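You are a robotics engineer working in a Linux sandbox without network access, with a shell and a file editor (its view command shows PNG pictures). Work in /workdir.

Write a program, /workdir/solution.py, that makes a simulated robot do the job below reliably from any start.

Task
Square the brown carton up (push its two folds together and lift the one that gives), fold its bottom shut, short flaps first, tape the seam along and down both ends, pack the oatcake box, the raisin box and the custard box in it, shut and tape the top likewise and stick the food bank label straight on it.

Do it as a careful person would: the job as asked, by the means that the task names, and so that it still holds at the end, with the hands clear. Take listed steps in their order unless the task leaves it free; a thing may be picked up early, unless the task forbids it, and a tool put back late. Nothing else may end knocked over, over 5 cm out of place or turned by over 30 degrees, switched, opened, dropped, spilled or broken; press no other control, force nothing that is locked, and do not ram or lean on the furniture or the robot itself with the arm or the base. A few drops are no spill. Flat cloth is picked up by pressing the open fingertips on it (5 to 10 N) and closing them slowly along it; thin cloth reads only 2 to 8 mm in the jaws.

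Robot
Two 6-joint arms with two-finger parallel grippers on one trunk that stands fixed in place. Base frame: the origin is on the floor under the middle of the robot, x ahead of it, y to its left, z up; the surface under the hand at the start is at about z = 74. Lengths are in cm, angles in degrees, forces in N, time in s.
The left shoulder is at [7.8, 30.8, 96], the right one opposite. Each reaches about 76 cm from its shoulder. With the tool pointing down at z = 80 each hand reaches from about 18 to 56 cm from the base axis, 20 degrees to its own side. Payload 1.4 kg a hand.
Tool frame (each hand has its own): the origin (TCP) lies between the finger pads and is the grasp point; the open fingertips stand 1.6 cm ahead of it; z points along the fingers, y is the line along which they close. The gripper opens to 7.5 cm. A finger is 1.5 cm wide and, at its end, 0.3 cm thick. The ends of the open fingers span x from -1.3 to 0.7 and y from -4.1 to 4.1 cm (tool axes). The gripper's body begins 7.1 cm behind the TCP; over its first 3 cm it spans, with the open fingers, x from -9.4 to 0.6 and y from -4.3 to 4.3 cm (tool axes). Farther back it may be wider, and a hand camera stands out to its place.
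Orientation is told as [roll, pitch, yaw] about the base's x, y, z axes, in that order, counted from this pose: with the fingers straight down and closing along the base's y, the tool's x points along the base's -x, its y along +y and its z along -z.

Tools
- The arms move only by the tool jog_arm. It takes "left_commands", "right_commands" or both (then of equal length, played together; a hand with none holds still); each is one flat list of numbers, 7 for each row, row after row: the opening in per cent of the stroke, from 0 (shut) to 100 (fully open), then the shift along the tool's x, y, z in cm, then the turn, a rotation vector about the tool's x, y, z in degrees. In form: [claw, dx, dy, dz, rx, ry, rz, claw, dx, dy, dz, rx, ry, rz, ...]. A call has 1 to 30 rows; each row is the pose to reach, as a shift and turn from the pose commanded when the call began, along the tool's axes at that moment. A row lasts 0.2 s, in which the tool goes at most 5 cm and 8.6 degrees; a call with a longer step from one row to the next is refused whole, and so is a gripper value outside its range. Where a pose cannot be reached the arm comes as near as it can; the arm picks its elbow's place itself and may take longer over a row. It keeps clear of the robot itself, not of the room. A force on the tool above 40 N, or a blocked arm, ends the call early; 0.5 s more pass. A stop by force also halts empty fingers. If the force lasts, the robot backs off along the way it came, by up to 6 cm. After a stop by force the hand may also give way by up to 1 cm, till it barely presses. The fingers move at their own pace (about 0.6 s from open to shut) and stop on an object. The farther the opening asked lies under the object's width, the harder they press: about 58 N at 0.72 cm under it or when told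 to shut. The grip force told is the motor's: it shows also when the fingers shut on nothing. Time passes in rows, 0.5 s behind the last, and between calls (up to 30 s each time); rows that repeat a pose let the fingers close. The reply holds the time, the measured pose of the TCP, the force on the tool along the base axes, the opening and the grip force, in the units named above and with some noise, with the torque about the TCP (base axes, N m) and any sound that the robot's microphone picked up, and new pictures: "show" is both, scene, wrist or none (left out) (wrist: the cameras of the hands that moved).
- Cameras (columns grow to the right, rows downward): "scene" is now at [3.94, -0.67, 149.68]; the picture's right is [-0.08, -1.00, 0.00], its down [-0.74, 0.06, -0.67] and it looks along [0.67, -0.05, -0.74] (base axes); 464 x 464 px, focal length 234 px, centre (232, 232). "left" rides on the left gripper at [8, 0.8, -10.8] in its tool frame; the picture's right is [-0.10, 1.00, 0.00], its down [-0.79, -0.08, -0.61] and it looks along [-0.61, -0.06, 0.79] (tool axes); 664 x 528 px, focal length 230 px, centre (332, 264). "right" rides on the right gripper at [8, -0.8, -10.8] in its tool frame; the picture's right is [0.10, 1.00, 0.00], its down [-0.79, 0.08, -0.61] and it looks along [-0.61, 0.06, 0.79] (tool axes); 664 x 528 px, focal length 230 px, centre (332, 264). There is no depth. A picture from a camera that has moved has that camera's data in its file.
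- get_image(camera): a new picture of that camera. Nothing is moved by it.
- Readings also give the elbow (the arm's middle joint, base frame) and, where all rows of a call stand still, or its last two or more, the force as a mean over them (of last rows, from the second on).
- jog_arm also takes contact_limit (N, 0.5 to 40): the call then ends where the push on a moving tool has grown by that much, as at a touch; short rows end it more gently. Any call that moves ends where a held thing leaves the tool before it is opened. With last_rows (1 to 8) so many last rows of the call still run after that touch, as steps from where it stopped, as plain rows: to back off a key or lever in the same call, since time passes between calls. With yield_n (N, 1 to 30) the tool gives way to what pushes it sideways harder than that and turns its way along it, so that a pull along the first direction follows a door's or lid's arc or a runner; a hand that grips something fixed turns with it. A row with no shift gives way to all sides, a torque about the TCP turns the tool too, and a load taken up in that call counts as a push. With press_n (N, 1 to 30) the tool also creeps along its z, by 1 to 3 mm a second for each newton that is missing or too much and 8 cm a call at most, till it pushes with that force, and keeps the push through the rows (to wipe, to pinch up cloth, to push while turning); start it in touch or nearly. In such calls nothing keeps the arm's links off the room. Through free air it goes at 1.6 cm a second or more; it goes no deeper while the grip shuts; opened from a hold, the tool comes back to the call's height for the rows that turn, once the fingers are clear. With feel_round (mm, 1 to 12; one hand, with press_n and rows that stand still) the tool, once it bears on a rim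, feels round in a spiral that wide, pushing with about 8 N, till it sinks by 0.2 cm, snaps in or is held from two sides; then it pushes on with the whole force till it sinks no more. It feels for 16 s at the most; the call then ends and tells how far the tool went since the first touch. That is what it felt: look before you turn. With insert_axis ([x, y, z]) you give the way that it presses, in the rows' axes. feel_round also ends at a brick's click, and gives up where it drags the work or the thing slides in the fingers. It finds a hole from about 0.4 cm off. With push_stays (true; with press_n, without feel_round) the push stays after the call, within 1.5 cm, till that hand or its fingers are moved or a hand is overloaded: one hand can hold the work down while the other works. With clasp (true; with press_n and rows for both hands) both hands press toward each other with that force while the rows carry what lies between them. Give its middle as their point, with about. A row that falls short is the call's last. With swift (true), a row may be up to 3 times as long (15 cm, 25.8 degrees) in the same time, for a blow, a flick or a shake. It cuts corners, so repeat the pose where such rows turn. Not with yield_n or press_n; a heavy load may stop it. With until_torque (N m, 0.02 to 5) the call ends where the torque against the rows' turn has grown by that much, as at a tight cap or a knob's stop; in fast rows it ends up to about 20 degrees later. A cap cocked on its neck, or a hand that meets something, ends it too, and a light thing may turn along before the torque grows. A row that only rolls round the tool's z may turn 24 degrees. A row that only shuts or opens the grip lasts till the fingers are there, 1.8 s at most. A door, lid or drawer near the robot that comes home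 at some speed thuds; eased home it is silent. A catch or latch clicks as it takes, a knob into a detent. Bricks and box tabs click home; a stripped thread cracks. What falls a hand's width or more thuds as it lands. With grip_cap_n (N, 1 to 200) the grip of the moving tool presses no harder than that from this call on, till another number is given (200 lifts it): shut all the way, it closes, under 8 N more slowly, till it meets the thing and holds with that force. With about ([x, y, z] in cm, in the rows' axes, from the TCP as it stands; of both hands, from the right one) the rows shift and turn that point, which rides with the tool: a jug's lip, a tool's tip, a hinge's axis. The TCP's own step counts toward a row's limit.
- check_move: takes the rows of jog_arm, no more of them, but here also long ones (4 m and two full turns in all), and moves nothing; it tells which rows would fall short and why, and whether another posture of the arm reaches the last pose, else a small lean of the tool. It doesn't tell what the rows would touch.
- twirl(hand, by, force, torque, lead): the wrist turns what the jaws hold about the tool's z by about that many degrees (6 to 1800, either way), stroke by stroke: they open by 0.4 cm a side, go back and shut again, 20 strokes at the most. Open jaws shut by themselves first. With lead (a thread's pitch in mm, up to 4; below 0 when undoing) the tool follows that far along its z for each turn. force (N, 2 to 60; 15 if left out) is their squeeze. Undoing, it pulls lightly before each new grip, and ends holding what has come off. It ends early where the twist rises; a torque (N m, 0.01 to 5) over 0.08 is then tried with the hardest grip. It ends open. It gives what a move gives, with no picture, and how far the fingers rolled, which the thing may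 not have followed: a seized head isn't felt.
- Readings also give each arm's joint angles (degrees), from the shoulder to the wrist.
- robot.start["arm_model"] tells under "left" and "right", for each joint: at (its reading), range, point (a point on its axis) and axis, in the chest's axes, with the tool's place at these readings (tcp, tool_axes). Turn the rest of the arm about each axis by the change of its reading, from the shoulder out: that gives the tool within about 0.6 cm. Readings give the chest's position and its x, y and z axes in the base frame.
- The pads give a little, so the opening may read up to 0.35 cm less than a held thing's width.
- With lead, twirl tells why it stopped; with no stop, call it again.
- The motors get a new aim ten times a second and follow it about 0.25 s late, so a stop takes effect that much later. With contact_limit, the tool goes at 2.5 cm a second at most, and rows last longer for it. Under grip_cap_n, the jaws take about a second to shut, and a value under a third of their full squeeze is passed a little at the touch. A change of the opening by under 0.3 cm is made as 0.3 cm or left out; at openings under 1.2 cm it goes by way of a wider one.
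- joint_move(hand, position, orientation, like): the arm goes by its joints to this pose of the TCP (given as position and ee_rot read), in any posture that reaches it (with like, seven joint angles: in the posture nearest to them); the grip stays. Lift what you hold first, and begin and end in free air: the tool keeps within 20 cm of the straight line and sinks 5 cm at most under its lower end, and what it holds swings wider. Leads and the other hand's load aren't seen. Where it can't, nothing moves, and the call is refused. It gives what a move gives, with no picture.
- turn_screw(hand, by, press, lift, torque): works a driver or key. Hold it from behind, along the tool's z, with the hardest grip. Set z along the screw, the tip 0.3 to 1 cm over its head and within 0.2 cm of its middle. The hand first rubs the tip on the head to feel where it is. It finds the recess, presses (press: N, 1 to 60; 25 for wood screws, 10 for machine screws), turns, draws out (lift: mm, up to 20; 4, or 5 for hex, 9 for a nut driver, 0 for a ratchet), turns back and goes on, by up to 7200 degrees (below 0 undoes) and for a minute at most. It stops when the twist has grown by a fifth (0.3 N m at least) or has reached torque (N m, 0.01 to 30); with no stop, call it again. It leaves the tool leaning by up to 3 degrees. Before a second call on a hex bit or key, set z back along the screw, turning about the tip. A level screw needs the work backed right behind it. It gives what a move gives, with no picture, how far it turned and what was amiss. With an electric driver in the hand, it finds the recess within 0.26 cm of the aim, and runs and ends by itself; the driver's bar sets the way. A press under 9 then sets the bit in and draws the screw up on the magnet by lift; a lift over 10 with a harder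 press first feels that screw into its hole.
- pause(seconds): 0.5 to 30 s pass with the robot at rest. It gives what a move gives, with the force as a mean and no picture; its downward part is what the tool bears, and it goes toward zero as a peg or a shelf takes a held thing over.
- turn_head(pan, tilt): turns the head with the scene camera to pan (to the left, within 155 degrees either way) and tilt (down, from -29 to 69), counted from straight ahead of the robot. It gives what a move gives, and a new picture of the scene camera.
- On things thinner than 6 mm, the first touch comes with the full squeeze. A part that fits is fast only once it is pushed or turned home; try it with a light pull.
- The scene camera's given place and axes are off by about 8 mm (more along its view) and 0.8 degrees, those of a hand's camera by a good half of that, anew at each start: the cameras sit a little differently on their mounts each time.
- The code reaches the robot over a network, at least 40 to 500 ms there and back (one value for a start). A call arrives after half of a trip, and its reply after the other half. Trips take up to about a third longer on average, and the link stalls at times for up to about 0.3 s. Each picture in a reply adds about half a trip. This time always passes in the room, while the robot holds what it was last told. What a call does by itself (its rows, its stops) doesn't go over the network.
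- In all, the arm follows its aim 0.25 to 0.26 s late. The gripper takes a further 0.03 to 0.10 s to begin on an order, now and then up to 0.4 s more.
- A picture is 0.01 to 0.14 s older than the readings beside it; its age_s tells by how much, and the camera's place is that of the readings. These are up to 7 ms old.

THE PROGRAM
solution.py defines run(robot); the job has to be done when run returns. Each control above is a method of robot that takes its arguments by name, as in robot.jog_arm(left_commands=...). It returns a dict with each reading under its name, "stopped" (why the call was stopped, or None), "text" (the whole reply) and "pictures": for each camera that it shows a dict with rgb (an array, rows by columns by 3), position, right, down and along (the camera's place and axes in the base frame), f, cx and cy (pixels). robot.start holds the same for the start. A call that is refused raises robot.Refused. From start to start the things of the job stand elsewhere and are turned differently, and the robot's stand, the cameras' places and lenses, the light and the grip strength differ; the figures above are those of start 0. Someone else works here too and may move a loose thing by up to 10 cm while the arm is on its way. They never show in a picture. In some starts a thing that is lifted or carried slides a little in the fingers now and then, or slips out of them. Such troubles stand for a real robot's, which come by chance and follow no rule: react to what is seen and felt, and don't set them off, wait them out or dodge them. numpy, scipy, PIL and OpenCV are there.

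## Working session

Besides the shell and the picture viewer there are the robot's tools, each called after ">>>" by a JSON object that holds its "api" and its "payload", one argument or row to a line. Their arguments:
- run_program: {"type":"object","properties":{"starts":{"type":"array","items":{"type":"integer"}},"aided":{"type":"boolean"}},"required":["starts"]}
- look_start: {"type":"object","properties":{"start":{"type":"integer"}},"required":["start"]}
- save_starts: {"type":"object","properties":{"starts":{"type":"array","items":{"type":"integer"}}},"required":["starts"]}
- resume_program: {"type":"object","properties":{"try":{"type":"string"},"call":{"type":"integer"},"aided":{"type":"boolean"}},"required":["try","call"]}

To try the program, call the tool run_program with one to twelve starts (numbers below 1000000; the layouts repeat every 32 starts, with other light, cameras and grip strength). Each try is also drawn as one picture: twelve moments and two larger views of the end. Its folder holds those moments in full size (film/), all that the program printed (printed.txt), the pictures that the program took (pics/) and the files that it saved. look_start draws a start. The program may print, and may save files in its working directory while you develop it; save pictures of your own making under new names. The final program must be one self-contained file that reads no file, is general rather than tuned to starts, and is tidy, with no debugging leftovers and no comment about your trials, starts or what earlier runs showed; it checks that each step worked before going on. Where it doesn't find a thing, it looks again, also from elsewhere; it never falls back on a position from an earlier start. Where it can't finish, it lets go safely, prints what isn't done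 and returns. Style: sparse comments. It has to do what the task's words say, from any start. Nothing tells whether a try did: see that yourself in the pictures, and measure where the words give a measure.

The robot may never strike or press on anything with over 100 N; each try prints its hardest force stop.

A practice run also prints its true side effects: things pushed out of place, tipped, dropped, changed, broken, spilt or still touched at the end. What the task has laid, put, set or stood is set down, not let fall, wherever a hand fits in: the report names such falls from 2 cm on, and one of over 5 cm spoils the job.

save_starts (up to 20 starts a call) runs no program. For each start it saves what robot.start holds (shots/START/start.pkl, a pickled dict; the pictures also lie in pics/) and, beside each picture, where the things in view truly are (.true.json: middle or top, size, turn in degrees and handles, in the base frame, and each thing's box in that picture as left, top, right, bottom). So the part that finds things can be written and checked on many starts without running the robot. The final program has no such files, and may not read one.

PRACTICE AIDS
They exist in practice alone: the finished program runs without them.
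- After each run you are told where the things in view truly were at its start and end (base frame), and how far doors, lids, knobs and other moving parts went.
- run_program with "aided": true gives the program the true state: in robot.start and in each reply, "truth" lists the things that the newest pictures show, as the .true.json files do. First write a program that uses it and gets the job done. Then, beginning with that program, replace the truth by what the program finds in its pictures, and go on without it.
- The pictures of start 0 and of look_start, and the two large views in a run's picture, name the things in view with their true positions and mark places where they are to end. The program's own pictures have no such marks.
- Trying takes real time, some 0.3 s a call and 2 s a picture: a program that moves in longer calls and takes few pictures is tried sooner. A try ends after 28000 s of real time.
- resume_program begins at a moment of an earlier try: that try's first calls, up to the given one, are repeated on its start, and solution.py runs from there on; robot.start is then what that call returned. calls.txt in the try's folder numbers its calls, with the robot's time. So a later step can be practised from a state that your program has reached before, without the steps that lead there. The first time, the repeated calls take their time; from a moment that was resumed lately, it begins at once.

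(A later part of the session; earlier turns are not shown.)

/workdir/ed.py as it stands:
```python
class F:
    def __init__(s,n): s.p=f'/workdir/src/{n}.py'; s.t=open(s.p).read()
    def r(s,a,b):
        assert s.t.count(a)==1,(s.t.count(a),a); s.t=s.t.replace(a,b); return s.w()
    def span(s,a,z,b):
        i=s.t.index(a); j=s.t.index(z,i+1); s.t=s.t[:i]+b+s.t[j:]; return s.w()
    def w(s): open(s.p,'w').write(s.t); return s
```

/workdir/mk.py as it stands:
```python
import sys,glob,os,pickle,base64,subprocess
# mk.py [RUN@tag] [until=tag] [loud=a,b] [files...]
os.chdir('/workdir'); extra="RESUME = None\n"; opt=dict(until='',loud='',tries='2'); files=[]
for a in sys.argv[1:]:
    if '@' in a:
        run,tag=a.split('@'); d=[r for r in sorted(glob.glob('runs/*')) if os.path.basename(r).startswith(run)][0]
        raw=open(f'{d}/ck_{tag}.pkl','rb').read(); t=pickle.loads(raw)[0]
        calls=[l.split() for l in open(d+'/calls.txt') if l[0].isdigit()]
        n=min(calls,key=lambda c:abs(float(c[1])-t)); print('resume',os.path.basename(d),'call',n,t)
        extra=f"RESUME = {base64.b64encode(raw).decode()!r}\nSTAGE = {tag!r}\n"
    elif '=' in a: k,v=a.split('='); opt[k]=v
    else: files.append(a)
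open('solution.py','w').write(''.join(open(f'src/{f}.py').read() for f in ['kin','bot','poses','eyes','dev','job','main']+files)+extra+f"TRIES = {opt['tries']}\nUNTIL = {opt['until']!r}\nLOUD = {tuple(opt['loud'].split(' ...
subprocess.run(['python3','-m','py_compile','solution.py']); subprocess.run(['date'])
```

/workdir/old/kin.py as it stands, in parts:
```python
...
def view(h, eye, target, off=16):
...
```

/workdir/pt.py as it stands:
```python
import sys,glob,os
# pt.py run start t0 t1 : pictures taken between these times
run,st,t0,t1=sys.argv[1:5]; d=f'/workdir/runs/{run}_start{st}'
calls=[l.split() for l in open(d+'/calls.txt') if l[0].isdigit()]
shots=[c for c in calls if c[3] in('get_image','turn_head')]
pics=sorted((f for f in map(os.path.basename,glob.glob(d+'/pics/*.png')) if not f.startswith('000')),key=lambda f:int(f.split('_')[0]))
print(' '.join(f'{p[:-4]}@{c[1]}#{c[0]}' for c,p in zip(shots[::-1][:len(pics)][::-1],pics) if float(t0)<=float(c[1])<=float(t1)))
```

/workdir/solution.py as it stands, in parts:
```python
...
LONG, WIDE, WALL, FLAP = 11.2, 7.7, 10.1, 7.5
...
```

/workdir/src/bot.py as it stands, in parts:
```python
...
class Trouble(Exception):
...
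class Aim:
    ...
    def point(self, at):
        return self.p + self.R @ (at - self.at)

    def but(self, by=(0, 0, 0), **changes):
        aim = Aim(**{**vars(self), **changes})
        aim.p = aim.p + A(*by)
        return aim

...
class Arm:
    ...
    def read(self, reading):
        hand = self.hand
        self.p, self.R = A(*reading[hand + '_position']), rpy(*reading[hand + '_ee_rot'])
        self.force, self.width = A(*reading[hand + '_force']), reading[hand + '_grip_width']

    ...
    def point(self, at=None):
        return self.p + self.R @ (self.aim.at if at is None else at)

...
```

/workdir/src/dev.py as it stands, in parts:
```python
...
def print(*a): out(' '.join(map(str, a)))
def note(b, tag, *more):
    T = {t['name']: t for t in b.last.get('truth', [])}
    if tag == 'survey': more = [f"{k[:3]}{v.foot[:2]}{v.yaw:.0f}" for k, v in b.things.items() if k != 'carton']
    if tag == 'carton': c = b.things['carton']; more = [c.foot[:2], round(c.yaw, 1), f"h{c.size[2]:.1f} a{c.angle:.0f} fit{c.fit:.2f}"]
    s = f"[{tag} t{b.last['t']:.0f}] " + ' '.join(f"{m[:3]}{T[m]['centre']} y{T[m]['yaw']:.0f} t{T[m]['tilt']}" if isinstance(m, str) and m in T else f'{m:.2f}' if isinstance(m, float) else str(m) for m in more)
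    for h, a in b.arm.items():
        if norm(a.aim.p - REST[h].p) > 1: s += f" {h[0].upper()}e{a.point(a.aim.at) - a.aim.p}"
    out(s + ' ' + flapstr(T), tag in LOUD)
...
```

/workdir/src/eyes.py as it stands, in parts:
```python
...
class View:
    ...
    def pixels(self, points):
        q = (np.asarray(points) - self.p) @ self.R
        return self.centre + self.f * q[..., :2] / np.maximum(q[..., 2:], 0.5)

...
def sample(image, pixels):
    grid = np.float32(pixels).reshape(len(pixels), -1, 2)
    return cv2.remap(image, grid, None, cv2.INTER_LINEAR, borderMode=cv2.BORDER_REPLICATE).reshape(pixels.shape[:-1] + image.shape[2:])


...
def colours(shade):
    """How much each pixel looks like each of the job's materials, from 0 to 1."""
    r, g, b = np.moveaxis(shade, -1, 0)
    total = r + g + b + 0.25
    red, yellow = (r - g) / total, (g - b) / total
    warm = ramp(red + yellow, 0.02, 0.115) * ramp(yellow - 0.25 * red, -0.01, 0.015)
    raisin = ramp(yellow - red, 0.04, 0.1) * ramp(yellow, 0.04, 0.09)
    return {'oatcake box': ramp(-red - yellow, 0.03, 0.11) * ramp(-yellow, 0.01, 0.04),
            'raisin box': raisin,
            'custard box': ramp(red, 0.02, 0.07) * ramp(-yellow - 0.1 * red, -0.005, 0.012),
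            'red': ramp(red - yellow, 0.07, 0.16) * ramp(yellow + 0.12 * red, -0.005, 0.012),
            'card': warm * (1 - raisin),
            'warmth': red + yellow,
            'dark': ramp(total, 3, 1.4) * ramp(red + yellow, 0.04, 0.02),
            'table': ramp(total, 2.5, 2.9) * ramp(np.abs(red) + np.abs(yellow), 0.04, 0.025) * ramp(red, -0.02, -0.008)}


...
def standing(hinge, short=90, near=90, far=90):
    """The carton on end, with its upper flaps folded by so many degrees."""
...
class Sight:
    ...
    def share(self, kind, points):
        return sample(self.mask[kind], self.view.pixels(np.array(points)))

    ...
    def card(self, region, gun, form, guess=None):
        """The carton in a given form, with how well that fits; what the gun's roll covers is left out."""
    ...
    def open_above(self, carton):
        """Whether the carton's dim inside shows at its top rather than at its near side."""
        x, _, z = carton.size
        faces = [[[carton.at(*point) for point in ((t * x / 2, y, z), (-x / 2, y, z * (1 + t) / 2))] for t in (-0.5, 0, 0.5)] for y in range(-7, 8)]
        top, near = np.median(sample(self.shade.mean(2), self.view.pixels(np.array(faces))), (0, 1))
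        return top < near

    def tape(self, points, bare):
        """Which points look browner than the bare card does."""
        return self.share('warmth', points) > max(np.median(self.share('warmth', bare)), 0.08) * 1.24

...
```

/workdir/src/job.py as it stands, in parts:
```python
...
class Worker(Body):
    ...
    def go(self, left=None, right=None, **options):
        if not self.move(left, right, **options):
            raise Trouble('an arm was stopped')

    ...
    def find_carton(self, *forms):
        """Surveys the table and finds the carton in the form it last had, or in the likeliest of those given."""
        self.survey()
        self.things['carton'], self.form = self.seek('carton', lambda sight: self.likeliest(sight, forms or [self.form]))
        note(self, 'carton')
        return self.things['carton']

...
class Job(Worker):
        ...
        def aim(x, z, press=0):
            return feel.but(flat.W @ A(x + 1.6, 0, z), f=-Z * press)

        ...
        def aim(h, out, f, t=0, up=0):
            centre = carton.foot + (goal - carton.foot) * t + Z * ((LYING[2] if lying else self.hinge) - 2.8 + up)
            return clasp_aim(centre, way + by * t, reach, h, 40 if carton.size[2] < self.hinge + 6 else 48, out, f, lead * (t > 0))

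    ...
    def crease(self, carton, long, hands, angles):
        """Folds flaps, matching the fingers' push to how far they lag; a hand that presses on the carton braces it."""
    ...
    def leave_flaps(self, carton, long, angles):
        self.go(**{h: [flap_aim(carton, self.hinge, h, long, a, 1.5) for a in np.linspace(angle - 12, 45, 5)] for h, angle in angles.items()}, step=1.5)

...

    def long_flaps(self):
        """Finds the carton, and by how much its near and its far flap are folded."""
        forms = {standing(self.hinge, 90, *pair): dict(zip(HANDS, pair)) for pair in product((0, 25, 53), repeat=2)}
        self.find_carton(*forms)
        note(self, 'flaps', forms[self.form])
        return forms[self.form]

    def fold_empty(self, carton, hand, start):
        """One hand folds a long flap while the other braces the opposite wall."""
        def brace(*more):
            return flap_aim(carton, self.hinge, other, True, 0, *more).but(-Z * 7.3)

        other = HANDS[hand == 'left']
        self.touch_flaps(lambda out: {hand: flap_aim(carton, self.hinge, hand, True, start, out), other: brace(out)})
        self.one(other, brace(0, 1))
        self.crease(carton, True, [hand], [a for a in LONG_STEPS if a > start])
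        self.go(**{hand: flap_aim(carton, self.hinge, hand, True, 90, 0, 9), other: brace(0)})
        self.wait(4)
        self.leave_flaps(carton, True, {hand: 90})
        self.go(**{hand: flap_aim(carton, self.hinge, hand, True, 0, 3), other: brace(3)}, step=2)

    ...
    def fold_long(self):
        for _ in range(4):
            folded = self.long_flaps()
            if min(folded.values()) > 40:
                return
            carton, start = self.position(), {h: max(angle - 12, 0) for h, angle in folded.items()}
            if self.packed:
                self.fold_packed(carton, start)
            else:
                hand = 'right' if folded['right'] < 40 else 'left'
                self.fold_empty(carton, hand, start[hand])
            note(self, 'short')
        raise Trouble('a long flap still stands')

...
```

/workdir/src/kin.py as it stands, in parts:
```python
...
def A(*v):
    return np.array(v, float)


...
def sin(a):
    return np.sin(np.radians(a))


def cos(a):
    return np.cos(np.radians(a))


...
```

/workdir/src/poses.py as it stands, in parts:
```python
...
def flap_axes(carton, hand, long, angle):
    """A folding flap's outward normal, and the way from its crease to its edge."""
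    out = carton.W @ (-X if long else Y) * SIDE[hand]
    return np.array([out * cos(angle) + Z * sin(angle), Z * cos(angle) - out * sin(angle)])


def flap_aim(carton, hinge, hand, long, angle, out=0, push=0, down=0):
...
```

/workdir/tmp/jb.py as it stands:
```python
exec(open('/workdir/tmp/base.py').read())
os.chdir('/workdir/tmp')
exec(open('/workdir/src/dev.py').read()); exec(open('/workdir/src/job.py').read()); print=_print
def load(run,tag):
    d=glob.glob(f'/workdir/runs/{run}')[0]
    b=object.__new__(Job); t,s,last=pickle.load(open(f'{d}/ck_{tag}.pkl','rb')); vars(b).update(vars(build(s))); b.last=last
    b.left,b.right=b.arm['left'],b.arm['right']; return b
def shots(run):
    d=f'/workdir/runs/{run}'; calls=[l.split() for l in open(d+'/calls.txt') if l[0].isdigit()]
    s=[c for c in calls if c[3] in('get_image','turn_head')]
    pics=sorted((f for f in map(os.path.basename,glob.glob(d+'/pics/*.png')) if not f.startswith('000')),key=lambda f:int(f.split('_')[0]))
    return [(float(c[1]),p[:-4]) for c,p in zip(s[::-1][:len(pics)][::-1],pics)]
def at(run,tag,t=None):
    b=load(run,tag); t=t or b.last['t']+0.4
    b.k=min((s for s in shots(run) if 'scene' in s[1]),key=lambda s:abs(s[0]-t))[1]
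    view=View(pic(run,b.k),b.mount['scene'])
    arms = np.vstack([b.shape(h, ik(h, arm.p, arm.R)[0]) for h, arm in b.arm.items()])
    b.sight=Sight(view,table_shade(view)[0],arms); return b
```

```bash
cd /workdir && cat > tmp/t2.py <<'EOF'
exec(open('/workdir/tmp/jb.py').read())
for d in sorted(glob.glob('/workdir/runs/10[18]_start*')):
    run=os.path.basename(d)
    for tag in ('short1','long1','short2','long2'):
        if not os.path.exists(f'{d}/ck_{tag}.pkl'): continue
        b=at(run,tag)
        c=max([b.sight.card(b.top,b.things['gun'],standing(b.hinge,90,a,a)) for a in (0,25,53)],key=lambda c:c.fit)
        P=np.array([[c.at(-WIDE+FLAP*sin(a),y,b.hinge+FLAP*cos(a)) for y in (-1.5,0,1.5)] for a in (-15,-5,5,15,22,30,38,50)])
        print(run,tag,np.int32(100*np.median(sample(b.sight.shade.mean(2),b.sight.view.pixels(P)),1)),np.median(b.sight.share('card',P),1))
EOF
python3 tmp/t2.py
```

```text
101_start13 short1 [59 62 20 19 17 19 19 19] [1. 1. 1. 1. 1. 1. 1. 1.]
101_start13 long1 [67 69 71 70 72 72 74 70] [1.  1.  1.  1.  1.  1.  0.9 0.9]
101_start13 short2 [52 55 72 54 49 53 58 52] [1. 1. 0. 0. 0. 0. 0. 0.]
101_start13 long2 [62 61 65 65 65 65 66 64] [1.  1.  1.  1.  1.  1.  1.  0.9]
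101_start18 short1 [61 59 16 18 20 20 19 20] [1.  0.9 1.  1.  1.  1.  1.  1. ]
101_start18 long1 [66 67 68 70 71 73 74 68] [1. 1. 1. 1. 1. 1. 1. 1.]
101_start2 short1 [60 60 16 17 18 21 23 23] [1.  0.8 1.  1.  1.  1.  1.  1. ]
101_start21 short1 [56 56 25 24 26 28 29 30] [1. 1. 1. 1. 1. 1. 1. 1.]
101_start21 long1 [ 56  38  26 104  75  34  39  17] [0.  0.6 0.2 0.  0.1 0.8 0.8 1. ]
101_start22 short1 [56 56 18 21 20 21 20 20] [1. 1. 1. 1. 1. 1. 1. 1.]
101_start22 long1 [64 67 67 69 71 71 74 75] [1.  1.  1.  1.  1.  1.  1.  0.9]
101_start22 short2 [51 56  9 28 30 38 40 46] [1.  1.  0.  0.7 0.5 0.5 0.6 0.6]
101_start22 long2 [63 63 64 64 64 64 62 60] [1.  1.  1.  1.  1.  1.  1.  0.9]
101_start26 short1 [59 57 16 14 15 17 17 18] [1. 1. 1. 1. 1. 1. 1. 1.]
101_start26 long1 [ 70  59  52 118 125  61  59  60] [0.  0.4 0.  0.  0.  0.2 0.6 0.8]
101_start5 short1 [59 59 15 17 17 17 18 18] [1. 1. 1. 1. 1. 1. 1. 1.]
101_start5 long1 [66 67 70 70 69 69 71 70] [1.  1.  1.  1.  1.  1.  1.  0.9]
101_start5 short2 [51 54 47 42 45 44 41 43] [1. 1. 0. 0. 0. 0. 0. 0.]
108_start1 short1 [56 58 24 21 23 25 27 27] [1. 1. 1. 1. 1. 1. 1. 1.]
108_start21 short1 [59 60 19 18 21 25 27 28] [1.  1.  1.  1.  1.  0.9 1.  1. ]
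108_start21 long1 [66 68 68 68 71 71 73 71] [1.  1.  1.  1.  1.  1.  1.  0.9]
108_start21 short2 [56 58 61 67 68 79 90 91] [1.  1.  0.  0.  0.  0.  0.  0.1]
108_start21 long2 [62 62 60 61 62 61 60 52] [1.  1.  1.  1.  1.  1.  1.  0.9]
108_start25 short1 [60 65 21 22 22 22 22 22] [1.  0.9 1.  1.  1.  1.  1.  1. ]
108_start25 long1 [67 69 71 72 72 72 74 75] [1.  1.  1.  1.  1.  1.  1.  0.8]
108_start26 short1 [56 59 20 20 21 22 21 21] [1.  0.9 1.  1.  1.  1.  1.  1. ]
108_start26 long1 [57 57 58 58 62 39 34 30] [1.  1.  1.  1.  0.9 1.  0.9 1. ]
108_start30 short1 [56 52 37 23 20 19 18 18] [1. 1. 1. 1. 1. 1. 1. 1.]
108_start30 long1 [66 66 68 71 71 71 72 70] [1. 1. 1. 1. 1. 1. 1. 1.]
108_start5 short1 [56 60 20 21 20 21 23 24] [1. 1. 1. 1. 1. 1. 1. 1.]
108_start8 short1 [58 57 21 23 23 26 28 28] [1.  0.9 1.  1.  1.  1.  1.  1. ]
108_start8 long1 [66 69 69 71 72 74 76 78] [1.  1.  1.  1.  1.  1.  1.  0.8]
108_start8 short2 [ 52  53  47  48  53  85 106 109] [1.  1.  0.  0.  0.  0.  0.  0.1]
108_start8 long2 [67 65 64 66 66 65 67 71] [1. 1. 1. 1. 1. 1. 1. 1.]
```

```bash
cd /workdir && cat > tmp/e2.py <<'EOF'
from ed import F
e=F('eyes')
e.r("""            'warmth': red + yellow,
""","""            'warmth': red + yellow,
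            'light': r + g + b,
""")
e.r("np.median(sample(self.shade.mean(2), self.view.pixels(np.array(faces))), (0, 1))","np.median(self.share('light', faces), (0, 1))")
e.r("""    def tape(self, points, bare):""","""    def near_flap(self, carton, hinge):
        \"\"\"How far the near flap is folded, from how much it hides of the gap between the short ones.\"\"\"
        angles = range(-10, 46, 5)
        edge = [[carton.at(FLAP * sin(a) - WIDE, y, hinge + FLAP * cos(a)) for y in (-1.5, 0, 1.5)] for a in angles]
        light = np.median(self.share('light', edge) * (self.share('card', edge) > 0.5), 1)
        return angles[np.argmin([*(light[1:] > 0.7 * light[0]), False])]

    def tape(self, points, bare):""")
j=F('job')
j.span("    def long_flaps(","    def fold_empty(","""    def long_flaps(self):
        \"\"\"Finds the carton, and by how much each hand's flap is folded: the near one is the left hand's.\"\"\"
        forms = {standing(self.hinge, 90, near, far): far for near, far in product((0, 25, 53), repeat=2)}
        carton = self.find_carton(*forms)
        note(self, 'flaps', self.sight.near_flap(carton, self.hinge), forms[self.form])
        return {'left': self.sight.near_flap(carton, self.hinge), 'right': forms[self.form]}

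""")
j.r("min(folded.values()) > 40","min(folded.values()) > 30").r("folded['right'] < 40","folded['right'] < 30").r("max(angle - 12, 0)","np.clip(angle - 12, 0, 40)")
EOF
python3 -c "exec(open('tmp/e2.py').read())" && python3 mk.py 108_start5@short1 until=tape1 loud=flaps,short,taped,roll tries=2
```

```text
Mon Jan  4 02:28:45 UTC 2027
resume 108_start5 call ['132', '237.4', 's', 'jog_arm'] 237.4
```

>>> {"api": "resume_program", "payload": {
  "try": "108_start5",
  "call": 132,
  "aided": true
}}

```text
start 5: the program ran to its end; ended at 533 s after 207 calls; force stops 0; side effects: none; picture: runs/111_start5/film.png
truly, at the start (base frame, cm): brown carton middle [47.4, -6.6, 74.2], turned -93.0 degrees; oatcake box middle [38.2, 20.4, 76.0], turned -72.0 degrees; brown carton inside top [42.9, -6.4, 81.8], turned -93.0 degrees; raisin box middle [48.5, 13.3, 75.8], turned -81.0 degrees; custard box middle [50.9, 29.0, 76.1], turned -107.0 degrees; food bank label middle [61.1, 10.3, 81.5], turned -124.0 degrees; brown carton back bottom flap middle [37.7, -21.1, 75.1], turned to 0.0 degrees (shut 90.0, open 0.0); brown carton front bottom flap middle [38.5, -6.1, 74.2], turned to 0.0 degrees (shut 90.0, open 0.0); brown carton left bottom flap middle [39.1, -2.6, 74.8], turned to 0.0 degrees (shut 90.0, open 0.0); brown carton back wall middle [46.6, -21.6, 75.1], turned to 178.0 degrees (shut 90.0, open 0.0); brown carton left wall middle [47.6, -3.1, 74.8], turned to 2.0 degrees (shut 90.0, open 0.0); label feeder middle [63.3, 8.8, 77.7], turned -124.0 degrees; brown carton back top flap middle [55.5, -22.0, 75.1], turned to 0.0 degrees (shut 90.0, open 0.0); brown carton front top flap middle [56.3, -7.1, 74.2], turned to 0.0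 degrees (shut 90.0, open 0.0); brown carton left top flap middle [56.1, -3.5, 74.8], turned to 0.0 degrees (shut 90.0, open 0.0)
truly, at the end (base frame, cm): brown carton middle [34.9, 1.3, 86.6], turned -98.0 degrees; oatcake box middle [41.8, 46.4, 76.0], turned -92.0 degrees; brown carton inside top [42.5, 0.2, 91.1], turned -98.0 degrees; raisin box middle [32.8, 33.1, 75.8], turned -91.0 degrees; custard box middle [32.7, 47.4, 76.1], turned -91.0 degrees; food bank label middle [63.8, 8.5, 81.5], turned -124.0 degrees; brown carton back bottom flap middle [47.1, -1.1, 94.1], turned to 51.5 degrees (shut 90.0, open 0.0); brown carton right bottom flap middle [41.6, -7.4, 91.4], turned to 88.7 degrees (shut 90.0, open 0.0); brown carton front bottom flap middle [35.0, 1.3, 95.5], turned to 1.4 degrees (shut 90.0, open 0.0); brown carton back wall middle [50.0, -1.5, 86.6], turned to 92.6 degrees (shut 90.0, open 0.0); brown carton right wall middle [40.9, -11.2, 86.6], turned to 87.4 degrees (shut 90.0, open 0.0); brown carton left bottom flap middle [43.3, 7.2, 91.4], turned to 89.0 degrees (shut 90.0, open 0.0); brown carton back top flap middle [50.0, -1.5, 77.8], turned to 0.0 degrees (shut 90.0, open 0.0); brown carton left wall middle [44.0, 11.0, 86.6], turned to 87.4 degrees (shut 90.0, open 0.0); brown carton front top flap middle [34.9, 1.3, 77.8], turned to 0.1 degrees (shut 90.0, open 0.0); brown carton left top flap middle [44.0, 11.0, 78.2], turned to -0.0 degrees (shut 90.0, open 0.0)
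truly, parts that move: brown carton back bottom flap turns from 90 (shut) to 0 (open) degrees: 0 at the start, -0.9 to 90.3 on the way, 51.5 at the end; brown carton front bottom flap turns from 90 (shut) to 0 (open) degrees: 0 at the start, -2 to 8.9 on the way, 1.4 at the end; brown carton left bottom flap turns from 90 (shut) to 0 (open) degrees: 0 at the start, 0 to 152.2 on the way, 89 at the end; brown carton back wall turns from 90 (shut) to 0 (open) degrees: 178 at the start, 45 to 178 on the way, 92.6 at the end; brown carton left wall turns from 90 (shut) to 0 (open) degrees: 2 at the start, 2 to 135 on the way, 87.4 at the end; brown carton back top flap turns from 90 (shut) to 0 (open) degrees: 0 at the start, -1 to 14.9 on the way, 0 at the end; brown carton front top flap turns from 90 (shut) to 0 (open) degrees: 0 at the start, -4.5 to 3.3 on the way, 0.1 at the end; brown carton left top flap turns from 90 (shut) to 0 (open) degrees: 0 at the start, 0 to 0 on the way, -0 at the end
[flaps t237] -5 0 
[short t270] Le[0.1 -0.2 -0.2] Re[-0.1 -0.1 0.2] bbf=52 btf=2 lw=91 rbf=87
[flaps t277] 0 53 
[short t310] Le[0. -0. -0.1] Re[0. -0.1 0.4] bbf=51 lbf=89 lw=89 rbf=88
[flaps t316] 5 53 
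fold_long: a flap does not follow the finger
[flaps t346] 0 53 
[short t395] Le[-0. -0. -0.2] Re[0. -0.1 0.3] bbf=52 lbf=89 lw=87 rbf=89
[flaps t401] 0 53 
[short t432] Le[-0. -0. -0.2] Re[0.2 -0.1 0.5] bbf=51 lbf=89 lw=87 rbf=89
[flaps t438] 0 53 
[short t488] Le[0. -0. -0.1] Re[0. -0.2 0.5] bbf=52 lbf=89 lw=87 rbf=89
[flaps t494] 0 53 
[short t526] Le[0.1 0. -0.2] Re[0.2 -0.2 0.3] bbf=52 lbf=89 lw=87 rbf=89
fold_long: a long flap still stands
TROUBLE long1 a long flap still stands 529.8
END long1 529.8
```

```bash
cd /workdir && grep -E "crease|carton t|unmoved" runs/111_start5/full.txt | cut -c1-150 | sed -n 1,62p; ls runs/111_start5/film; python3 pt.py 111 5 270 330
```

```text
[carton t237] [40. -1.2] 2.20 h25.2 a2 fit1.00 
[carton t237] [39.9 -1.2] 2.30 h25.2 a2 fit1.00 
[unmoved t246] carton [0. 0.1] 0.40 0.99 Le[-0.1 0.1 -0.1] Re[0.2 0.5 0.6] lw=91 rbf=87
[crease t252] 12 -0.76 5.50 [0.] Le[0.1 -0.1 -0. ] Re[-0.8 -0.2 0. ] bbf=15 lw=91 rbf=87
[crease t253] 18 -0.04 4.10 [0.3] Le[0.1 -0.2 -0.1] Re[-0.1 -0.1 0.1] bbf=15 lw=91 rbf=87
[crease t254] 24 0.38 4.10 [0.5] Le[0.1 -0.2 -0.2] Re[0.3 -0.1 0.2] bbf=17 lw=91 rbf=87
[crease t254] 30 0.26 4.70 [0.6] Le[0.1 -0.2 -0.1] Re[0.3 -0.1 0.1] bbf=22 lw=91 rbf=87
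[crease t255] 36 0.49 5.20 [0.5] Le[0.1 -0.2 -0.2] Re[0.5 -0.2 0.2] bbf=25 ftf=2 lw=91 rbf=87
[crease t256] 36 0.43 6.10 [0.3] Le[0.1 -0.2 -0.2] Re[0.4 -0.2 0.1] bbf=25 ftf=2 lw=91 rbf=87
[crease t257] 43 0.02 6.90 [0.1] Le[0.1 -0.2 -0.2] Re[0. -0.2 -0. ] bbf=36 ftf=2 lw=91 rbf=87
[crease t258] 50 -0.62 6.90 [0.] Le[0.1 -0.2 -0.2] Re[-0.5 -0.2 -0.4] bbf=50 ftf=2 lw=91 rbf=87
[crease t258] 58 -0.21 5.80 [0.1] Le[0.1 -0.2 -0.1] Re[-0.2 -0.2 -0.1] bbf=54 ftf=2 lw=91 rbf=87
[crease t259] 66 -0.17 5.40 [0.2] Le[0.2 -0.4 -0.1] Re[-0.1 -0.2 -0.1] bbf=62 lw=91 rbf=87
[crease t260] 74 -0.05 5.10 [0.3] Le[0.1 -0.4 -0.1] Re[-0.1 -0.2 -0. ] bbf=69 lw=91 rbf=88
[crease t261] 82 0.39 5.00 [0.3] Le[0.2 -0.3 -0.1] Re[0.3 -0.1 0.4] bbf=72 btf=2 lw=91 rbf=88
[crease t261] 90 0.07 5.70 [0.2] Le[0.2 -0.3 -0.1] Re[0.7 -0.1 0.1] bbf=81 btf=2 lw=91 rbf=89
[carton t277] [39.7 -1.3] 0.70 h25.2 a1 fit0.99 
[carton t277] [39.7 -1.2] 1.10 h25.2 a1 fit0.99 
[unmoved t284] carton [0. -0.1] 0.00 0.98 Le[-0.1 -0.  0. ] Re[0.3 0.4 0.7] bbf=52 btf=2 lw=91 rbf=87
[crease t291] 12 -0.15 5.50 [0.] Le[0.2 -0.  0.3] Re[-0.1 0.  0. ] bbf=51 fbf=9 lbf=89 rbf=87
[crease t292] 18 -0.04 5.20 [0.5] Le[0.1 -0.  0. ] Re[0.3 0.1 0.2] bbf=51 fbf=9 lbf=89 rbf=87
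[crease t293] 24 0.02 5.20 [0.6] Le[-0.3 0.1 -0.6] Re[0.7 -0.1 0.6] bbf=51 fbf=6 lbf=89 rbf=87
[crease t294] 30 0.21 5.20 [-0.3] Le[-0.6 0. -0.6] Re[0.8 -0.1 0.6] bbf=52 fbf=6 lbf=89 rbf=87
[crease t294] 36 0.35 5.60 [-1.4] Le[-0.8 -0.2 -0.6] Re[1.1 -0.1 0.6] bbf=53 fbf=6 lbf=89 rbf=87
[crease t295] 43 0.37 6.20 [-2.] Le[-1.2 -0.3 -0.8] Re[1.4 -0.2 0.5] bbf=54 btf=2 fbf=5 lbf=89 rbf=87
[crease t296] 50 -0.14 6.90 [-2.] Le[-1.7 -0.2 -1.6] Re[1.6 -0.3 0.5] bbf=55 btf=6 fbf=2 lbf=89 rbf=87
[crease t297] 58 -0.40 6.60 [-2.] Le[-1.8 -0.2 -1.6] Re[2.1 -0.3 0.6] bbf=55 btf=8 fbf=2 lbf=89 rbf=87
[crease t298] 66 -1.30 5.90 [-2.] Le[-2.1 0.2 -2.4] Re[2.3 -0.3 0.9] bbf=53 btf=7 fbf=2 lbf=89 rbf=87
[crease t298] 74 -1.12 3.60 [-2.] Le[-2.2 -0. -1.8] Re[2.5 -0.3 0.9] bbf=53 btf=3 fbf=2 lbf=89 rbf=87
[crease t299] 82 -0.79 2.00 [-2.] Le[-2.1 -0.6 -1.1] Re[2.8 -0.6 0.8] bbf=53 fbf=2 lbf=89 rbf=87
[crease t300] 90 -0.46 2.00 [-2.] Le[-1.8 -1.1 -0.5] Re[3.1 -0.7 0.8] bbf=53 btf=2 fbf=2 lbf=89 rbf=88
[carton t316] [40.7 -1.1] -4.10 h25.2 a-4 fit0.99 
[carton t316] [40.8 -1.1] -3.80 h25.2 a-4 fit0.99 
[unmoved t323] carton [-0.1 -0.1] -0.40 0.97 Le[0. -0.1 -0.4] Re[0. 0.3 0.6] bbf=51 lbf=89 lw=89 rbf=88
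[crease t329] 12 -0.06 5.50 [0.] Le[0.2 0.2 0.5] Re[-0.4 -0.1 -0.1] bbf=51 fbf=6 lbf=89 lw=89 rbf=88
[crease t329] 18 0.21 5.40 [0.7] Le[-0.3 -0. -0.1] Re[-0.1 -0.2 -0.2] bbf=52 fbf=7 lbf=89 lw=89 rbf=88
[crease t330] 24 0.34 5.80 [0.4] Le[-0.6 0. -0.5] Re[0.3 -0.3 -0.2] bbf=53 fbf=7 lbf=89 lw=89 rbf=88
[crease t331] 30 0.15 6.40 [-0.5] Le[-0.4 0.2 -0.5] Re[0.9 -0.5 -0.1] bbf=55 btf=2 fbf=6 lbf=89 lw=89 rbf=88
[crease t332] 36 0.32 6.70 [-1.3] Le[-0.5 0.1 -0.2] Re[1.2 -0.6 -0. ] bbf=56 btf=2 fbf=5 lbf=89 lw=89 rbf=88
[crease t332] 43 0.31 7.20 [-1.9] Le[-1.1 -0.1 -0.8] Re[1.4 -0.7 -0.1] bbf=57 btf=3 fbf=2 lbf=89 lw=89 rbf=88
[crease t333] 50 0.05 7.80 [-2.] Le[-1.5 -0.2 -1.2] Re[1.7 -0.8 -0. ] bbf=56 btf=9 fbf=2 lbf=89 lw=89 rbf=88
[crease t334] 58 -0.48 7.90 [-2.] Le[-1.8 -0.2 -1.7] Re[2.1 -0.8 0.2] bbf=55 btf=13 fbf=2 lbf=89 lw=88 rbf=88
[crease t335] 66 -0.69 7.00 [-2.] Le[-2. -0.1 -1.7] Re[2.4 -0.7 0.4] bbf=54 btf=14 fbf=2 lbf=89 lw=88 rbf=88
[crease t336] 74 -2.40 5.80 [-2.] Le[-2.1 1.1 -3.1] Re[2.7 -0.5 0.9] bbf=53 lbf=89 lw=88 rbf=88
[carton t346] [42.4 -0.2] -14.20 h25.2 a-14 fit0.99 
[carton t346] [42.4 -0.1] -14.20 h25.2 a-14 fit0.99 
[unmoved t352] carton [0.1 0. ] 0.70 0.99 Le[0.1 -0.1 0.1] Re[-0.3 -0. -0.1] bbf=52 lbf=89 lw=88 rbf=88
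[carton t365] [39.1 -0.7] 1.10 h25.2 a1 fit0.99 lw=88
[unmoved t371] carton [-0.1 -0.1] 0.40 0.98 Le[-0.1 -0.2 -0.3] Re[0.1 0.3 0.6] bbf=51 lbf=89 lw=88 rbf=88
[crease t377] 12 -0.33 5.50 [0.] Le[0.4 -0.  0.4] Re[-0.1 -0.1 -0.1] bbf=52 fbf=7 lbf=89 lw=88 rbf=88
[crease t378] 18 0.08 4.90 [0.7] Le[-0.1 -0.  0.1] Re[0.1 -0. -0.1] bbf=52 fbf=7 lbf=89 lw=88 rbf=88
[crease t378] 24 0.19 5.00 [0.7] Le[-0.5 -0. -0.6] Re[0.4 -0. -0. ] bbf=53 fbf=7 lbf=89 lw=88 rbf=88
[crease t379] 30 0.26 5.40 [-0.3] Le[-0.7 0. -0.6] Re[0.9 -0.  0.1] bbf=55 btf=2 fbf=4 lbf=89 lw=88 rbf=88
[crease t380] 36 0.30 5.90 [-1.4] Le[-0.4 -0.3 -0.1] Re[1.3 -0.1 0.1] bbf=57 btf=2 fbf=4 lbf=89 lw=88 rbf=88
[crease t381] 43 0.44 6.40 [-1.8] Le[-1. -0.5 -0.5] Re[1.5 -0.2 0.1] bbf=58 btf=2 fbf=3 lbf=89 lw=88 rbf=88
[crease t381] 50 0.30 7.20 [-2.] Le[-1.4 -0.7 -0.8] Re[1.7 -0.3 -0. ] bbf=58 btf=7 fbf=2 lbf=89 lw=88 rbf=88
[crease t382] 58 0.05 7.70 [-2.] Le[-1.7 -0.8 -1. ] Re[2. -0.4 -0. ] bbf=57 btf=13 fbf=2 lbf=89 lw=88 rbf=88
[crease t383] 66 -0.43 7.80 [-2.] Le[-1.9 -0.9 -1.3] Re[2.5 -0.5 0.3] bbf=54 btf=15 fbf=2 lbf=89 lw=87 rbf=89
[crease t384] 74 -1.34 7.10 [-2.] Le[-2. -0.5 -2. ] Re[2.8 -0.3 0.7] bbf=53 btf=14 fbf=2 lbf=89 lw=87 rbf=89
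[crease t385] 82 -0.93 4.70 [-2.] Le[-1.9 -0.7 -1.2] Re[3.1 -0.4 0.9] bbf=53 ftf=-3 lbf=89 lw=87 rbf=89
[crease t385] 90 -0.53 3.00 [-2.] Le[-1.8 -0.8 -0.5] Re[3.3 -0.5 0.8] bbf=53 btf=2 ftf=-3 lbf=89 lw=88 rbf=89
[carton t401] [41.1 0.2] -6.40 h25.2 a-6 fit0.99 
00_0s.png
01_56s.png
02_92s.png
03_163s.png
04_238s.png
05_300s.png
06_347s.png
07_402s.png
08_439s.png
09_494s.png
10_501s.png
11_533s.png
193_scene@277.3#162 194_scene@278.5#163 196_scene@284.6#165 221_scene@315.6#189 222_scene@316.8#190 224_scene@322.9#192
```

```bash
cd /workdir && cat > tmp/e3.py <<'EOF'
from ed import F
j=F('job')
j.span("    def crease(","    def leave_flaps(","""    def crease(self, carton, long, hands, angles, brace=None):
        \"\"\"Folds flaps, matching the fingers' push to how far they lag; a hand that braces a wall feels the carton slide.\"\"\"
        others = {h: arm.aim for h, arm in self.arm.items() if h not in hands and arm.aim.f.any()}
        push, resist, down, across = 5.5 if long else 4, 0, dict.fromkeys(hands, 0), carton.W @ X
        for angle in angles:
            for _ in range(5):
                aims = {h: flap_aim(carton, self.hinge, h, long, angle, 0, push, down[h]) for h in hands}
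                sideways = sum(aim.f for aim in aims.values()) * (0.6, 0.6, 0) + across * resist
                self.go(**aims, **{h: aim.but(f=aim.f - sideways) for h, aim in others.items()}, step=1)
                slide = (self.arm[brace].point() - others[brace].p) @ across if brace else 0
                off = {h: self.arm[h].point(aim.at) - aim.p - across * slide for h, aim in aims.items()}
                lag = np.mean([flap_axes(carton, h, long, angle)[0] @ off[h] for h in hands])
                note(self, 'crease' if long else 'crs', angle, round(lag, 2), round(push, 1), round(resist, 1), A(*down.values()))
                push, resist = np.clip(push + 1.8 * lag, 2, 10 if long else 7), np.clip(resist + 2 * slide, -5, 5)
                for h in hands:
                    down[h] = np.clip(down[h] + 1.5 * (off[h][2] - lag * sin(angle)), -2, 3)
                if lag < 0.45:
                    break
            if abs(lag) > 2:
                raise Trouble('a flap does not follow the finger')

""")
j.r("[a for a in LONG_STEPS if a > start])","[a for a in LONG_STEPS if a > start], other)")
EOF
python3 -c "exec(open('tmp/e3.py').read())" && python3 mk.py 108_start5@short1 until=tape1 loud=flaps,short,taped,roll,crease tries=1
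```

```text
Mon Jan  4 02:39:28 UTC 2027
resume 108_start5 call ['132', '237.4', 's', 'jog_arm'] 237.4
```

>>> {"api": "resume_program", "payload": {
  "try": "108_start5",
  "call": 132,
  "aided": true
}}

```text
start 5: the program ran to its end; ended at 453 s after 182 calls; force stops 0; side effects: none; picture: runs/112_start5/film.png
truly, at the start (base frame, cm): brown carton middle [47.4, -6.6, 74.2], turned -93.0 degrees; oatcake box middle [38.2, 20.4, 76.0], turned -72.0 degrees; brown carton inside top [42.9, -6.4, 81.8], turned -93.0 degrees; raisin box middle [48.5, 13.3, 75.8], turned -81.0 degrees; custard box middle [50.9, 29.0, 76.1], turned -107.0 degrees; food bank label middle [61.1, 10.3, 81.5], turned -124.0 degrees; brown carton back bottom flap middle [37.7, -21.1, 75.1], turned to 0.0 degrees (shut 90.0, open 0.0); brown carton front bottom flap middle [38.5, -6.1, 74.2], turned to 0.0 degrees (shut 90.0, open 0.0); brown carton left bottom flap middle [39.1, -2.6, 74.8], turned to 0.0 degrees (shut 90.0, open 0.0); brown carton back wall middle [46.6, -21.6, 75.1], turned to 178.0 degrees (shut 90.0, open 0.0); brown carton left wall middle [47.6, -3.1, 74.8], turned to 2.0 degrees (shut 90.0, open 0.0); label feeder middle [63.3, 8.8, 77.7], turned -124.0 degrees; brown carton back top flap middle [55.5, -22.0, 75.1], turned to 0.0 degrees (shut 90.0, open 0.0); brown carton front top flap middle [56.3, -7.1, 74.2], turned to 0.0 degrees (shut 90.0, open 0.0); brown carton left top flap middle [56.1, -3.5, 74.8], turned to 0.0 degrees (shut 90.0, open 0.0)
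truly, at the end (base frame, cm): brown carton middle [31.7, -0.7, 86.6], turned -90.0 degrees; oatcake box middle [41.8, 46.4, 76.0], turned -92.0 degrees; brown carton inside top [39.4, -0.8, 91.1], turned -90.0 degrees; food bank label middle [63.8, 8.5, 81.5], turned -124.0 degrees; brown carton back bottom flap middle [44.1, -0.7, 94.1], turned to 51.4 degrees (shut 90.0, open 0.0); brown carton right bottom flap middle [39.3, -8.1, 91.5], turned to 87.4 degrees (shut 90.0, open 0.0); brown carton back wall middle [47.1, -0.7, 86.6], turned to 89.8 degrees (shut 90.0, open 0.0); brown carton front bottom flap middle [34.8, -0.7, 94.0], turned to 52.4 degrees (shut 90.0, open 0.0); brown carton right wall middle [39.3, -11.9, 86.6], turned to 90.2 degrees (shut 90.0, open 0.0); brown carton left bottom flap middle [39.5, 6.6, 91.3], turned to 89.4 degrees (shut 90.0, open 0.0); brown carton back top flap middle [46.6, -0.7, 77.8], turned to 7.2 degrees (shut 90.0, open 0.0); brown carton right top flap middle [39.3, -11.9, 78.1], turned to 1.0 degrees (shut 90.0, open 0.0); brown carton left wall middle [39.5, 10.5, 86.6], turned to 90.2 degrees (shut 90.0, open 0.0); brown carton front top flap middle [31.8, -0.7, 77.8], turned to 1.9 degrees (shut 90.0, open 0.0); brown carton left top flap middle [39.5, 10.5, 78.1], turned to -0.1 degrees (shut 90.0, open 0.0); label feeder middle [66.0, 7.0, 77.7], turned -124.0 degrees
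truly, parts that move: brown carton back bottom flap turns from 90 (shut) to 0 (open) degrees: 0 at the start, 0 to 90.3 on the way, 51.4 at the end; brown carton front bottom flap turns from 90 (shut) to 0 (open) degrees: 0 at the start, 0 to 90.3 on the way, 52.4 at the end; brown carton left bottom flap turns from 90 (shut) to 0 (open) degrees: 0 at the start, 0 to 90 on the way, 89.4 at the end; brown carton back wall turns from 90 (shut) to 0 (open) degrees: 178 at the start, 87.6 to 178 on the way, 89.8 at the end; brown carton left wall turns from 90 (shut) to 0 (open) degrees: 2 at the start, 2 to 92.4 on the way, 90.2 at the end; brown carton back top flap turns from 90 (shut) to 0 (open) degrees: 0 at the start, 0 to 18.6 on the way, 7.2 at the end; brown carton front top flap turns from 90 (shut) to 0 (open) degrees: 0 at the start, -11.7 to 2.6 on the way, 1.9 at the end; brown carton left top flap turns from 90 (shut) to 0 (open) degrees: 0 at the start, -0.1 to 0 on the way, -0.1 at the end
f=52 btf=15 fbf=36 ftf=-6 lbf=89 lw=91 rbf=87
[crease t376] 82 1.12 10.00 5.00 [-2.] Le[-2. -1.3 0.6] Re[1.7 -1. -0. ] bbf=52 btf=15 fbf=36 ftf=-6 lbf=89 lw=91 rbf=87
[crease t377] 82 1.12 10.00 5.00 [-2.] Le[-2. -1.3 0.6] Re[1.7 -1. -0. ] bbf=52 btf=15 fbf=36 ftf=-6 lbf=89 lw=91 rbf=87
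[crease t378] 90 1.14 10.00 5.00 [-2.] Le[-1.8 -1.3 1.1] Re[1.9 -1.1 -0. ] bbf=52 btf=15 fbf=42 ftf=-7 lbf=89 rbf=87
[crease t378] 90 1.13 10.00 5.00 [-2.] Le[-1.8 -1.3 1.1] Re[1.9 -1. -0. ] bbf=52 btf=15 fbf=42 ftf=-7 lbf=89 rbf=87
[crease t379] 90 1.13 10.00 5.00 [-2.] Le[-1.8 -1.3 1.1] Re[1.9 -1. -0. ] bbf=52 btf=15 fbf=42 ftf=-7 lbf=89 rbf=87
[crease t380] 90 1.13 10.00 5.00 [-2.] Le[-1.8 -1.3 1.1] Re[1.9 -1. -0. ] bbf=52 btf=15 fbf=43 ftf=-7 lbf=89 rbf=87
[crease t380] 90 1.14 10.00 5.00 [-2.] Le[-1.8 -1.3 1.1] Re[1.9 -1. -0. ] bbf=52 btf=15 fbf=43 ftf=-7 lbf=89 rbf=87
[short t390] Le[-0.  0.2 -0.3] Re[-0. -0.2 0.3] bbf=51 btf=6 fbf=22 lbf=89 lw=87 rbf=89
[flaps t395] 25 53 
[crease t427] 18 -1.21 5.50 0 [0.] Le[0.6 0.4 -0.1] Re[-0.7 0.1 0.1] bbf=51 btf=6 fbf=29 lbf=89 lw=87 rbf=89
[crease t428] 24 -0.65 3.30 -1.40 [0.4] Le[0.2 0.2 -0.1] Re[-0.5 0.1 0.1] bbf=51 btf=7 fbf=30 lbf=89 lw=88 rbf=89
[crease t429] 30 0.01 2.20 -2.30 [0.7] Le[0.1 0. 0. ] Re[0.1 -0.1 0.1] bbf=51 btf=8 fbf=31 lbf=89 lw=88 rbf=88
[crease t430] 36 0.29 2.20 -2.10 [0.8] Le[-0. -0.1 0.2] Re[0.2 0. 0.1] bbf=51 btf=8 fbf=33 lbf=89 lw=89 rbf=88
[crease t431] 43 0.41 2.70 -1.80 [0.9] Le[-0. -0.1 0.4] Re[0.2 0.1 0.1] bbf=51 btf=9 fbf=40 lbf=89 lw=89 rbf=88
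[crease t431] 50 0.63 3.40 -1.40 [1.] Le[-0. -0.3 0.5] Re[0.3 0. 0.2] bbf=51 btf=9 fbf=44 lbf=89 rbf=87
[crease t432] 50 0.39 4.60 -0.80 [1.] Le[0.1 -0.3 0.3] Re[0.3 0. 0.2] bbf=51 btf=9 fbf=47 lbf=89 rbf=87
[crease t433] 58 0.29 5.30 -0.20 [1.1] Le[0.1 -0.3 0.3] Re[0.3 0. 0.2] bbf=51 btf=9 fbf=57 lbf=89 rbf=88
[crease t434] 66 0.05 5.80 0.30 [1.1] Le[0.2 -0.4 0. ] Re[0.2 0. 0.2] bbf=51 btf=9 fbf=68 lbf=89 rbf=88
[crease t435] 74 -0.17 5.90 0.80 [1.] Le[0.1 -0.3 -0.2] Re[0. 0. 0.3] bbf=51 btf=7 fbf=80 ftf=2 lbf=89 rbf=89
[crease t436] 82 -0.26 5.60 0.80 [1.] Le[0. -0.3 -0.3] Re[0. 0. 0.3] bbf=51 btf=7 ftf=2
[crease t437] 90 0.45 5.10 0.90 [1.] Le[0.2 -0.5 0.5] Re[0. 0. 0.3] bbf=51 btf=7 ftf=2
[crease t437] 90 0.43 5.90 0.90 [1.] Le[0.2 -0.5 0.4] Re[0. 0. 0.3] bbf=51 btf=7 ftf=2
[short t446] Le[0. -0.2 -0.2] Re[-0. -0.1 0.4] bbf=51 btf=7 fbf=52 ftf=2 rbf=87
fold_long: a long flap still stands
TROUBLE long1 a long flap still stands 450.3
END long1 450.3
```

```bash
cd /workdir && grep -E "crease|flaps" runs/112_start5/full.txt | cut -c1-150 | sed -n 15,45p; ls runs/112_start5/film
```

```text
[flaps t277] 0 53 
[crease t290] 12 -0.45 5.50 0 [0.] Le[0.2 0. 0.2] Re[-0.3 -0.2 -0.2] bbf=52 fbf=6 lbf=89 rbf=87
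[crease t291] 18 0.12 4.70 -0.50 [0.4] Le[0.1 -0.2 0.1] Re[0.2 -0.2 -0.1] bbf=52 fbf=6 lbf=89 rbf=87
[crease t292] 24 0.56 4.90 -0.10 [0.5] Le[-0. -0.3 0. ] Re[0.6 -0.1 0.2] bbf=54 fbf=6 lbf=89 rbf=87
[crease t292] 24 0.40 5.90 1.10 [0.1] Le[0. -0.3 -0. ] Re[0.5 -0.1 0.1] bbf=54 fbf=6 lbf=89 rbf=87
[crease t293] 30 0.77 6.60 2.00 [-0.1] Le[-0.5 -0.3 -0.2] Re[0.5 -0.2 0.1] bbf=54 fbf=6 lbf=89 rbf=87
[crease t294] 30 0.62 8.00 3.10 [-1.] Le[-0.4 -0.3 -0.3] Re[0.5 -0.2 0.1] bbf=55 btf=2 fbf=6 lbf=89 rbf=87
[crease t295] 30 0.56 9.10 4.00 [-1.9] Le[-0.3 -0.4 -0.2] Re[0.4 -0.2 0.1] bbf=56 btf=2 fbf=6 lbf=89 rbf=88
[crease t296] 30 0.50 10.00 4.90 [-2.] Le[-0.4 -0.4 -0.2] Re[0.4 -0.2 0.1] bbf=56 btf=2 fbf=7 lbf=89 rbf=88
[crease t296] 30 0.50 10.00 5.00 [-2.] Le[-0.4 -0.4 -0.2] Re[0.4 -0.2 0. ] bbf=56 btf=2 fbf=7 lbf=89 rbf=88
[crease t297] 36 0.88 10.00 5.00 [-2.] Le[-0.9 -0.8 -0.2] Re[0.3 -0.2 0. ] bbf=57 btf=5 fbf=7 lbf=89 rbf=88
[crease t298] 36 0.88 10.00 5.00 [-2.] Le[-0.9 -0.8 -0.2] Re[0.3 -0.2 0. ] bbf=57 btf=5 fbf=7 lbf=89 rbf=88
[crease t299] 36 0.88 10.00 5.00 [-2.] Le[-0.9 -0.8 -0.2] Re[0.3 -0.2 0. ] bbf=57 btf=5 fbf=7 lbf=89 rbf=88
[crease t299] 36 0.88 10.00 5.00 [-2.] Le[-0.9 -0.8 -0.2] Re[0.3 -0.2 0. ] bbf=57 btf=5 fbf=7 lbf=89 rbf=88
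[crease t300] 36 0.88 10.00 5.00 [-2.] Le[-0.9 -0.8 -0.2] Re[0.3 -0.2 0. ] bbf=57 btf=5 fbf=7 lbf=89 rbf=88
[crease t301] 43 1.14 10.00 5.00 [-2.] Le[-1.3 -1.1 -0.3] Re[0.5 -0.4 -0.1] bbf=57 btf=9 fbf=8 lbf=89 rbf=87
[crease t302] 43 1.14 10.00 5.00 [-2.] Le[-1.3 -1.1 -0.2] Re[0.5 -0.4 -0.1] bbf=57 btf=9 fbf=8 lbf=89 rbf=87
[crease t302] 43 1.14 10.00 5.00 [-2.] Le[-1.3 -1.1 -0.2] Re[0.5 -0.4 -0.1] bbf=57 btf=9 fbf=8 lbf=89 rbf=87
[crease t303] 43 1.14 10.00 5.00 [-2.] Le[-1.3 -1.1 -0.2] Re[0.5 -0.4 -0.1] bbf=57 btf=9 fbf=8 lbf=89 rbf=87
[crease t304] 43 1.14 10.00 5.00 [-2.] Le[-1.3 -1.1 -0.2] Re[0.5 -0.4 -0.1] bbf=57 btf=9 fbf=8 lbf=89 rbf=87
[crease t305] 50 1.00 10.00 5.00 [-2.] Le[-2. -1. -1.1] Re[0.8 -0.5 -0.2] bbf=57 btf=10 lbf=89 lw=92 rbf=87
[crease t306] 50 0.99 10.00 5.00 [-2.] Le[-2. -1. -1.1] Re[0.8 -0.5 -0.2] bbf=57 btf=10 lbf=89 lw=92 rbf=87
[crease t306] 50 0.99 10.00 5.00 [-2.] Le[-2. -1. -1.1] Re[0.8 -0.5 -0.2] bbf=57 btf=10 lbf=89 lw=92 rbf=87
[crease t307] 50 0.99 10.00 5.00 [-2.] Le[-2. -1. -1.1] Re[0.8 -0.5 -0.2] bbf=57 btf=10 lbf=89 lw=92 rbf=87
[crease t308] 50 0.99 10.00 5.00 [-2.] Le[-2. -1. -1.1] Re[0.8 -0.5 -0.2] bbf=57 btf=10 lbf=89 lw=92 rbf=87
[crease t309] 58 1.12 10.00 5.00 [-2.] Le[-2.3 -1.2 -0.8] Re[1.1 -0.7 -0.3] bbf=57 btf=12 lbf=89 lw=92 rbf=87
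[crease t309] 58 1.11 10.00 5.00 [-2.] Le[-2.3 -1.2 -0.8] Re[1.1 -0.7 -0.3] bbf=57 btf=12 lbf=89 lw=92 rbf=87
[crease t310] 58 1.11 10.00 5.00 [-2.] Le[-2.3 -1.2 -0.8] Re[1.1 -0.7 -0.3] bbf=57 btf=12 lbf=89 lw=92 rbf=87
[crease t311] 58 1.11 10.00 5.00 [-2.] Le[-2.3 -1.2 -0.8] Re[1.1 -0.7 -0.3] bbf=57 btf=12 lbf=89 lw=92 rbf=87
[crease t312] 58 1.11 10.00 5.00 [-2.] Le[-2.3 -1.2 -0.8] Re[1.1 -0.7 -0.3] bbf=57 btf=12 lbf=89 lw=92 rbf=87
[crease t312] 66 -0.83 10.00 5.00 [-2.] Le[-2.8 -0.4 -2.8] Re[1.4 -0.5 0.6] bbf=54 btf=14 lbf=89 lw=91 rbf=87
00_233s.png
01_238s.png
02_260s.png
03_277s.png
04_284s.png
05_330s.png
06_337s.png
07_395s.png
08_397s.png
09_415s.png
10_450s.png
11_453s.png
```

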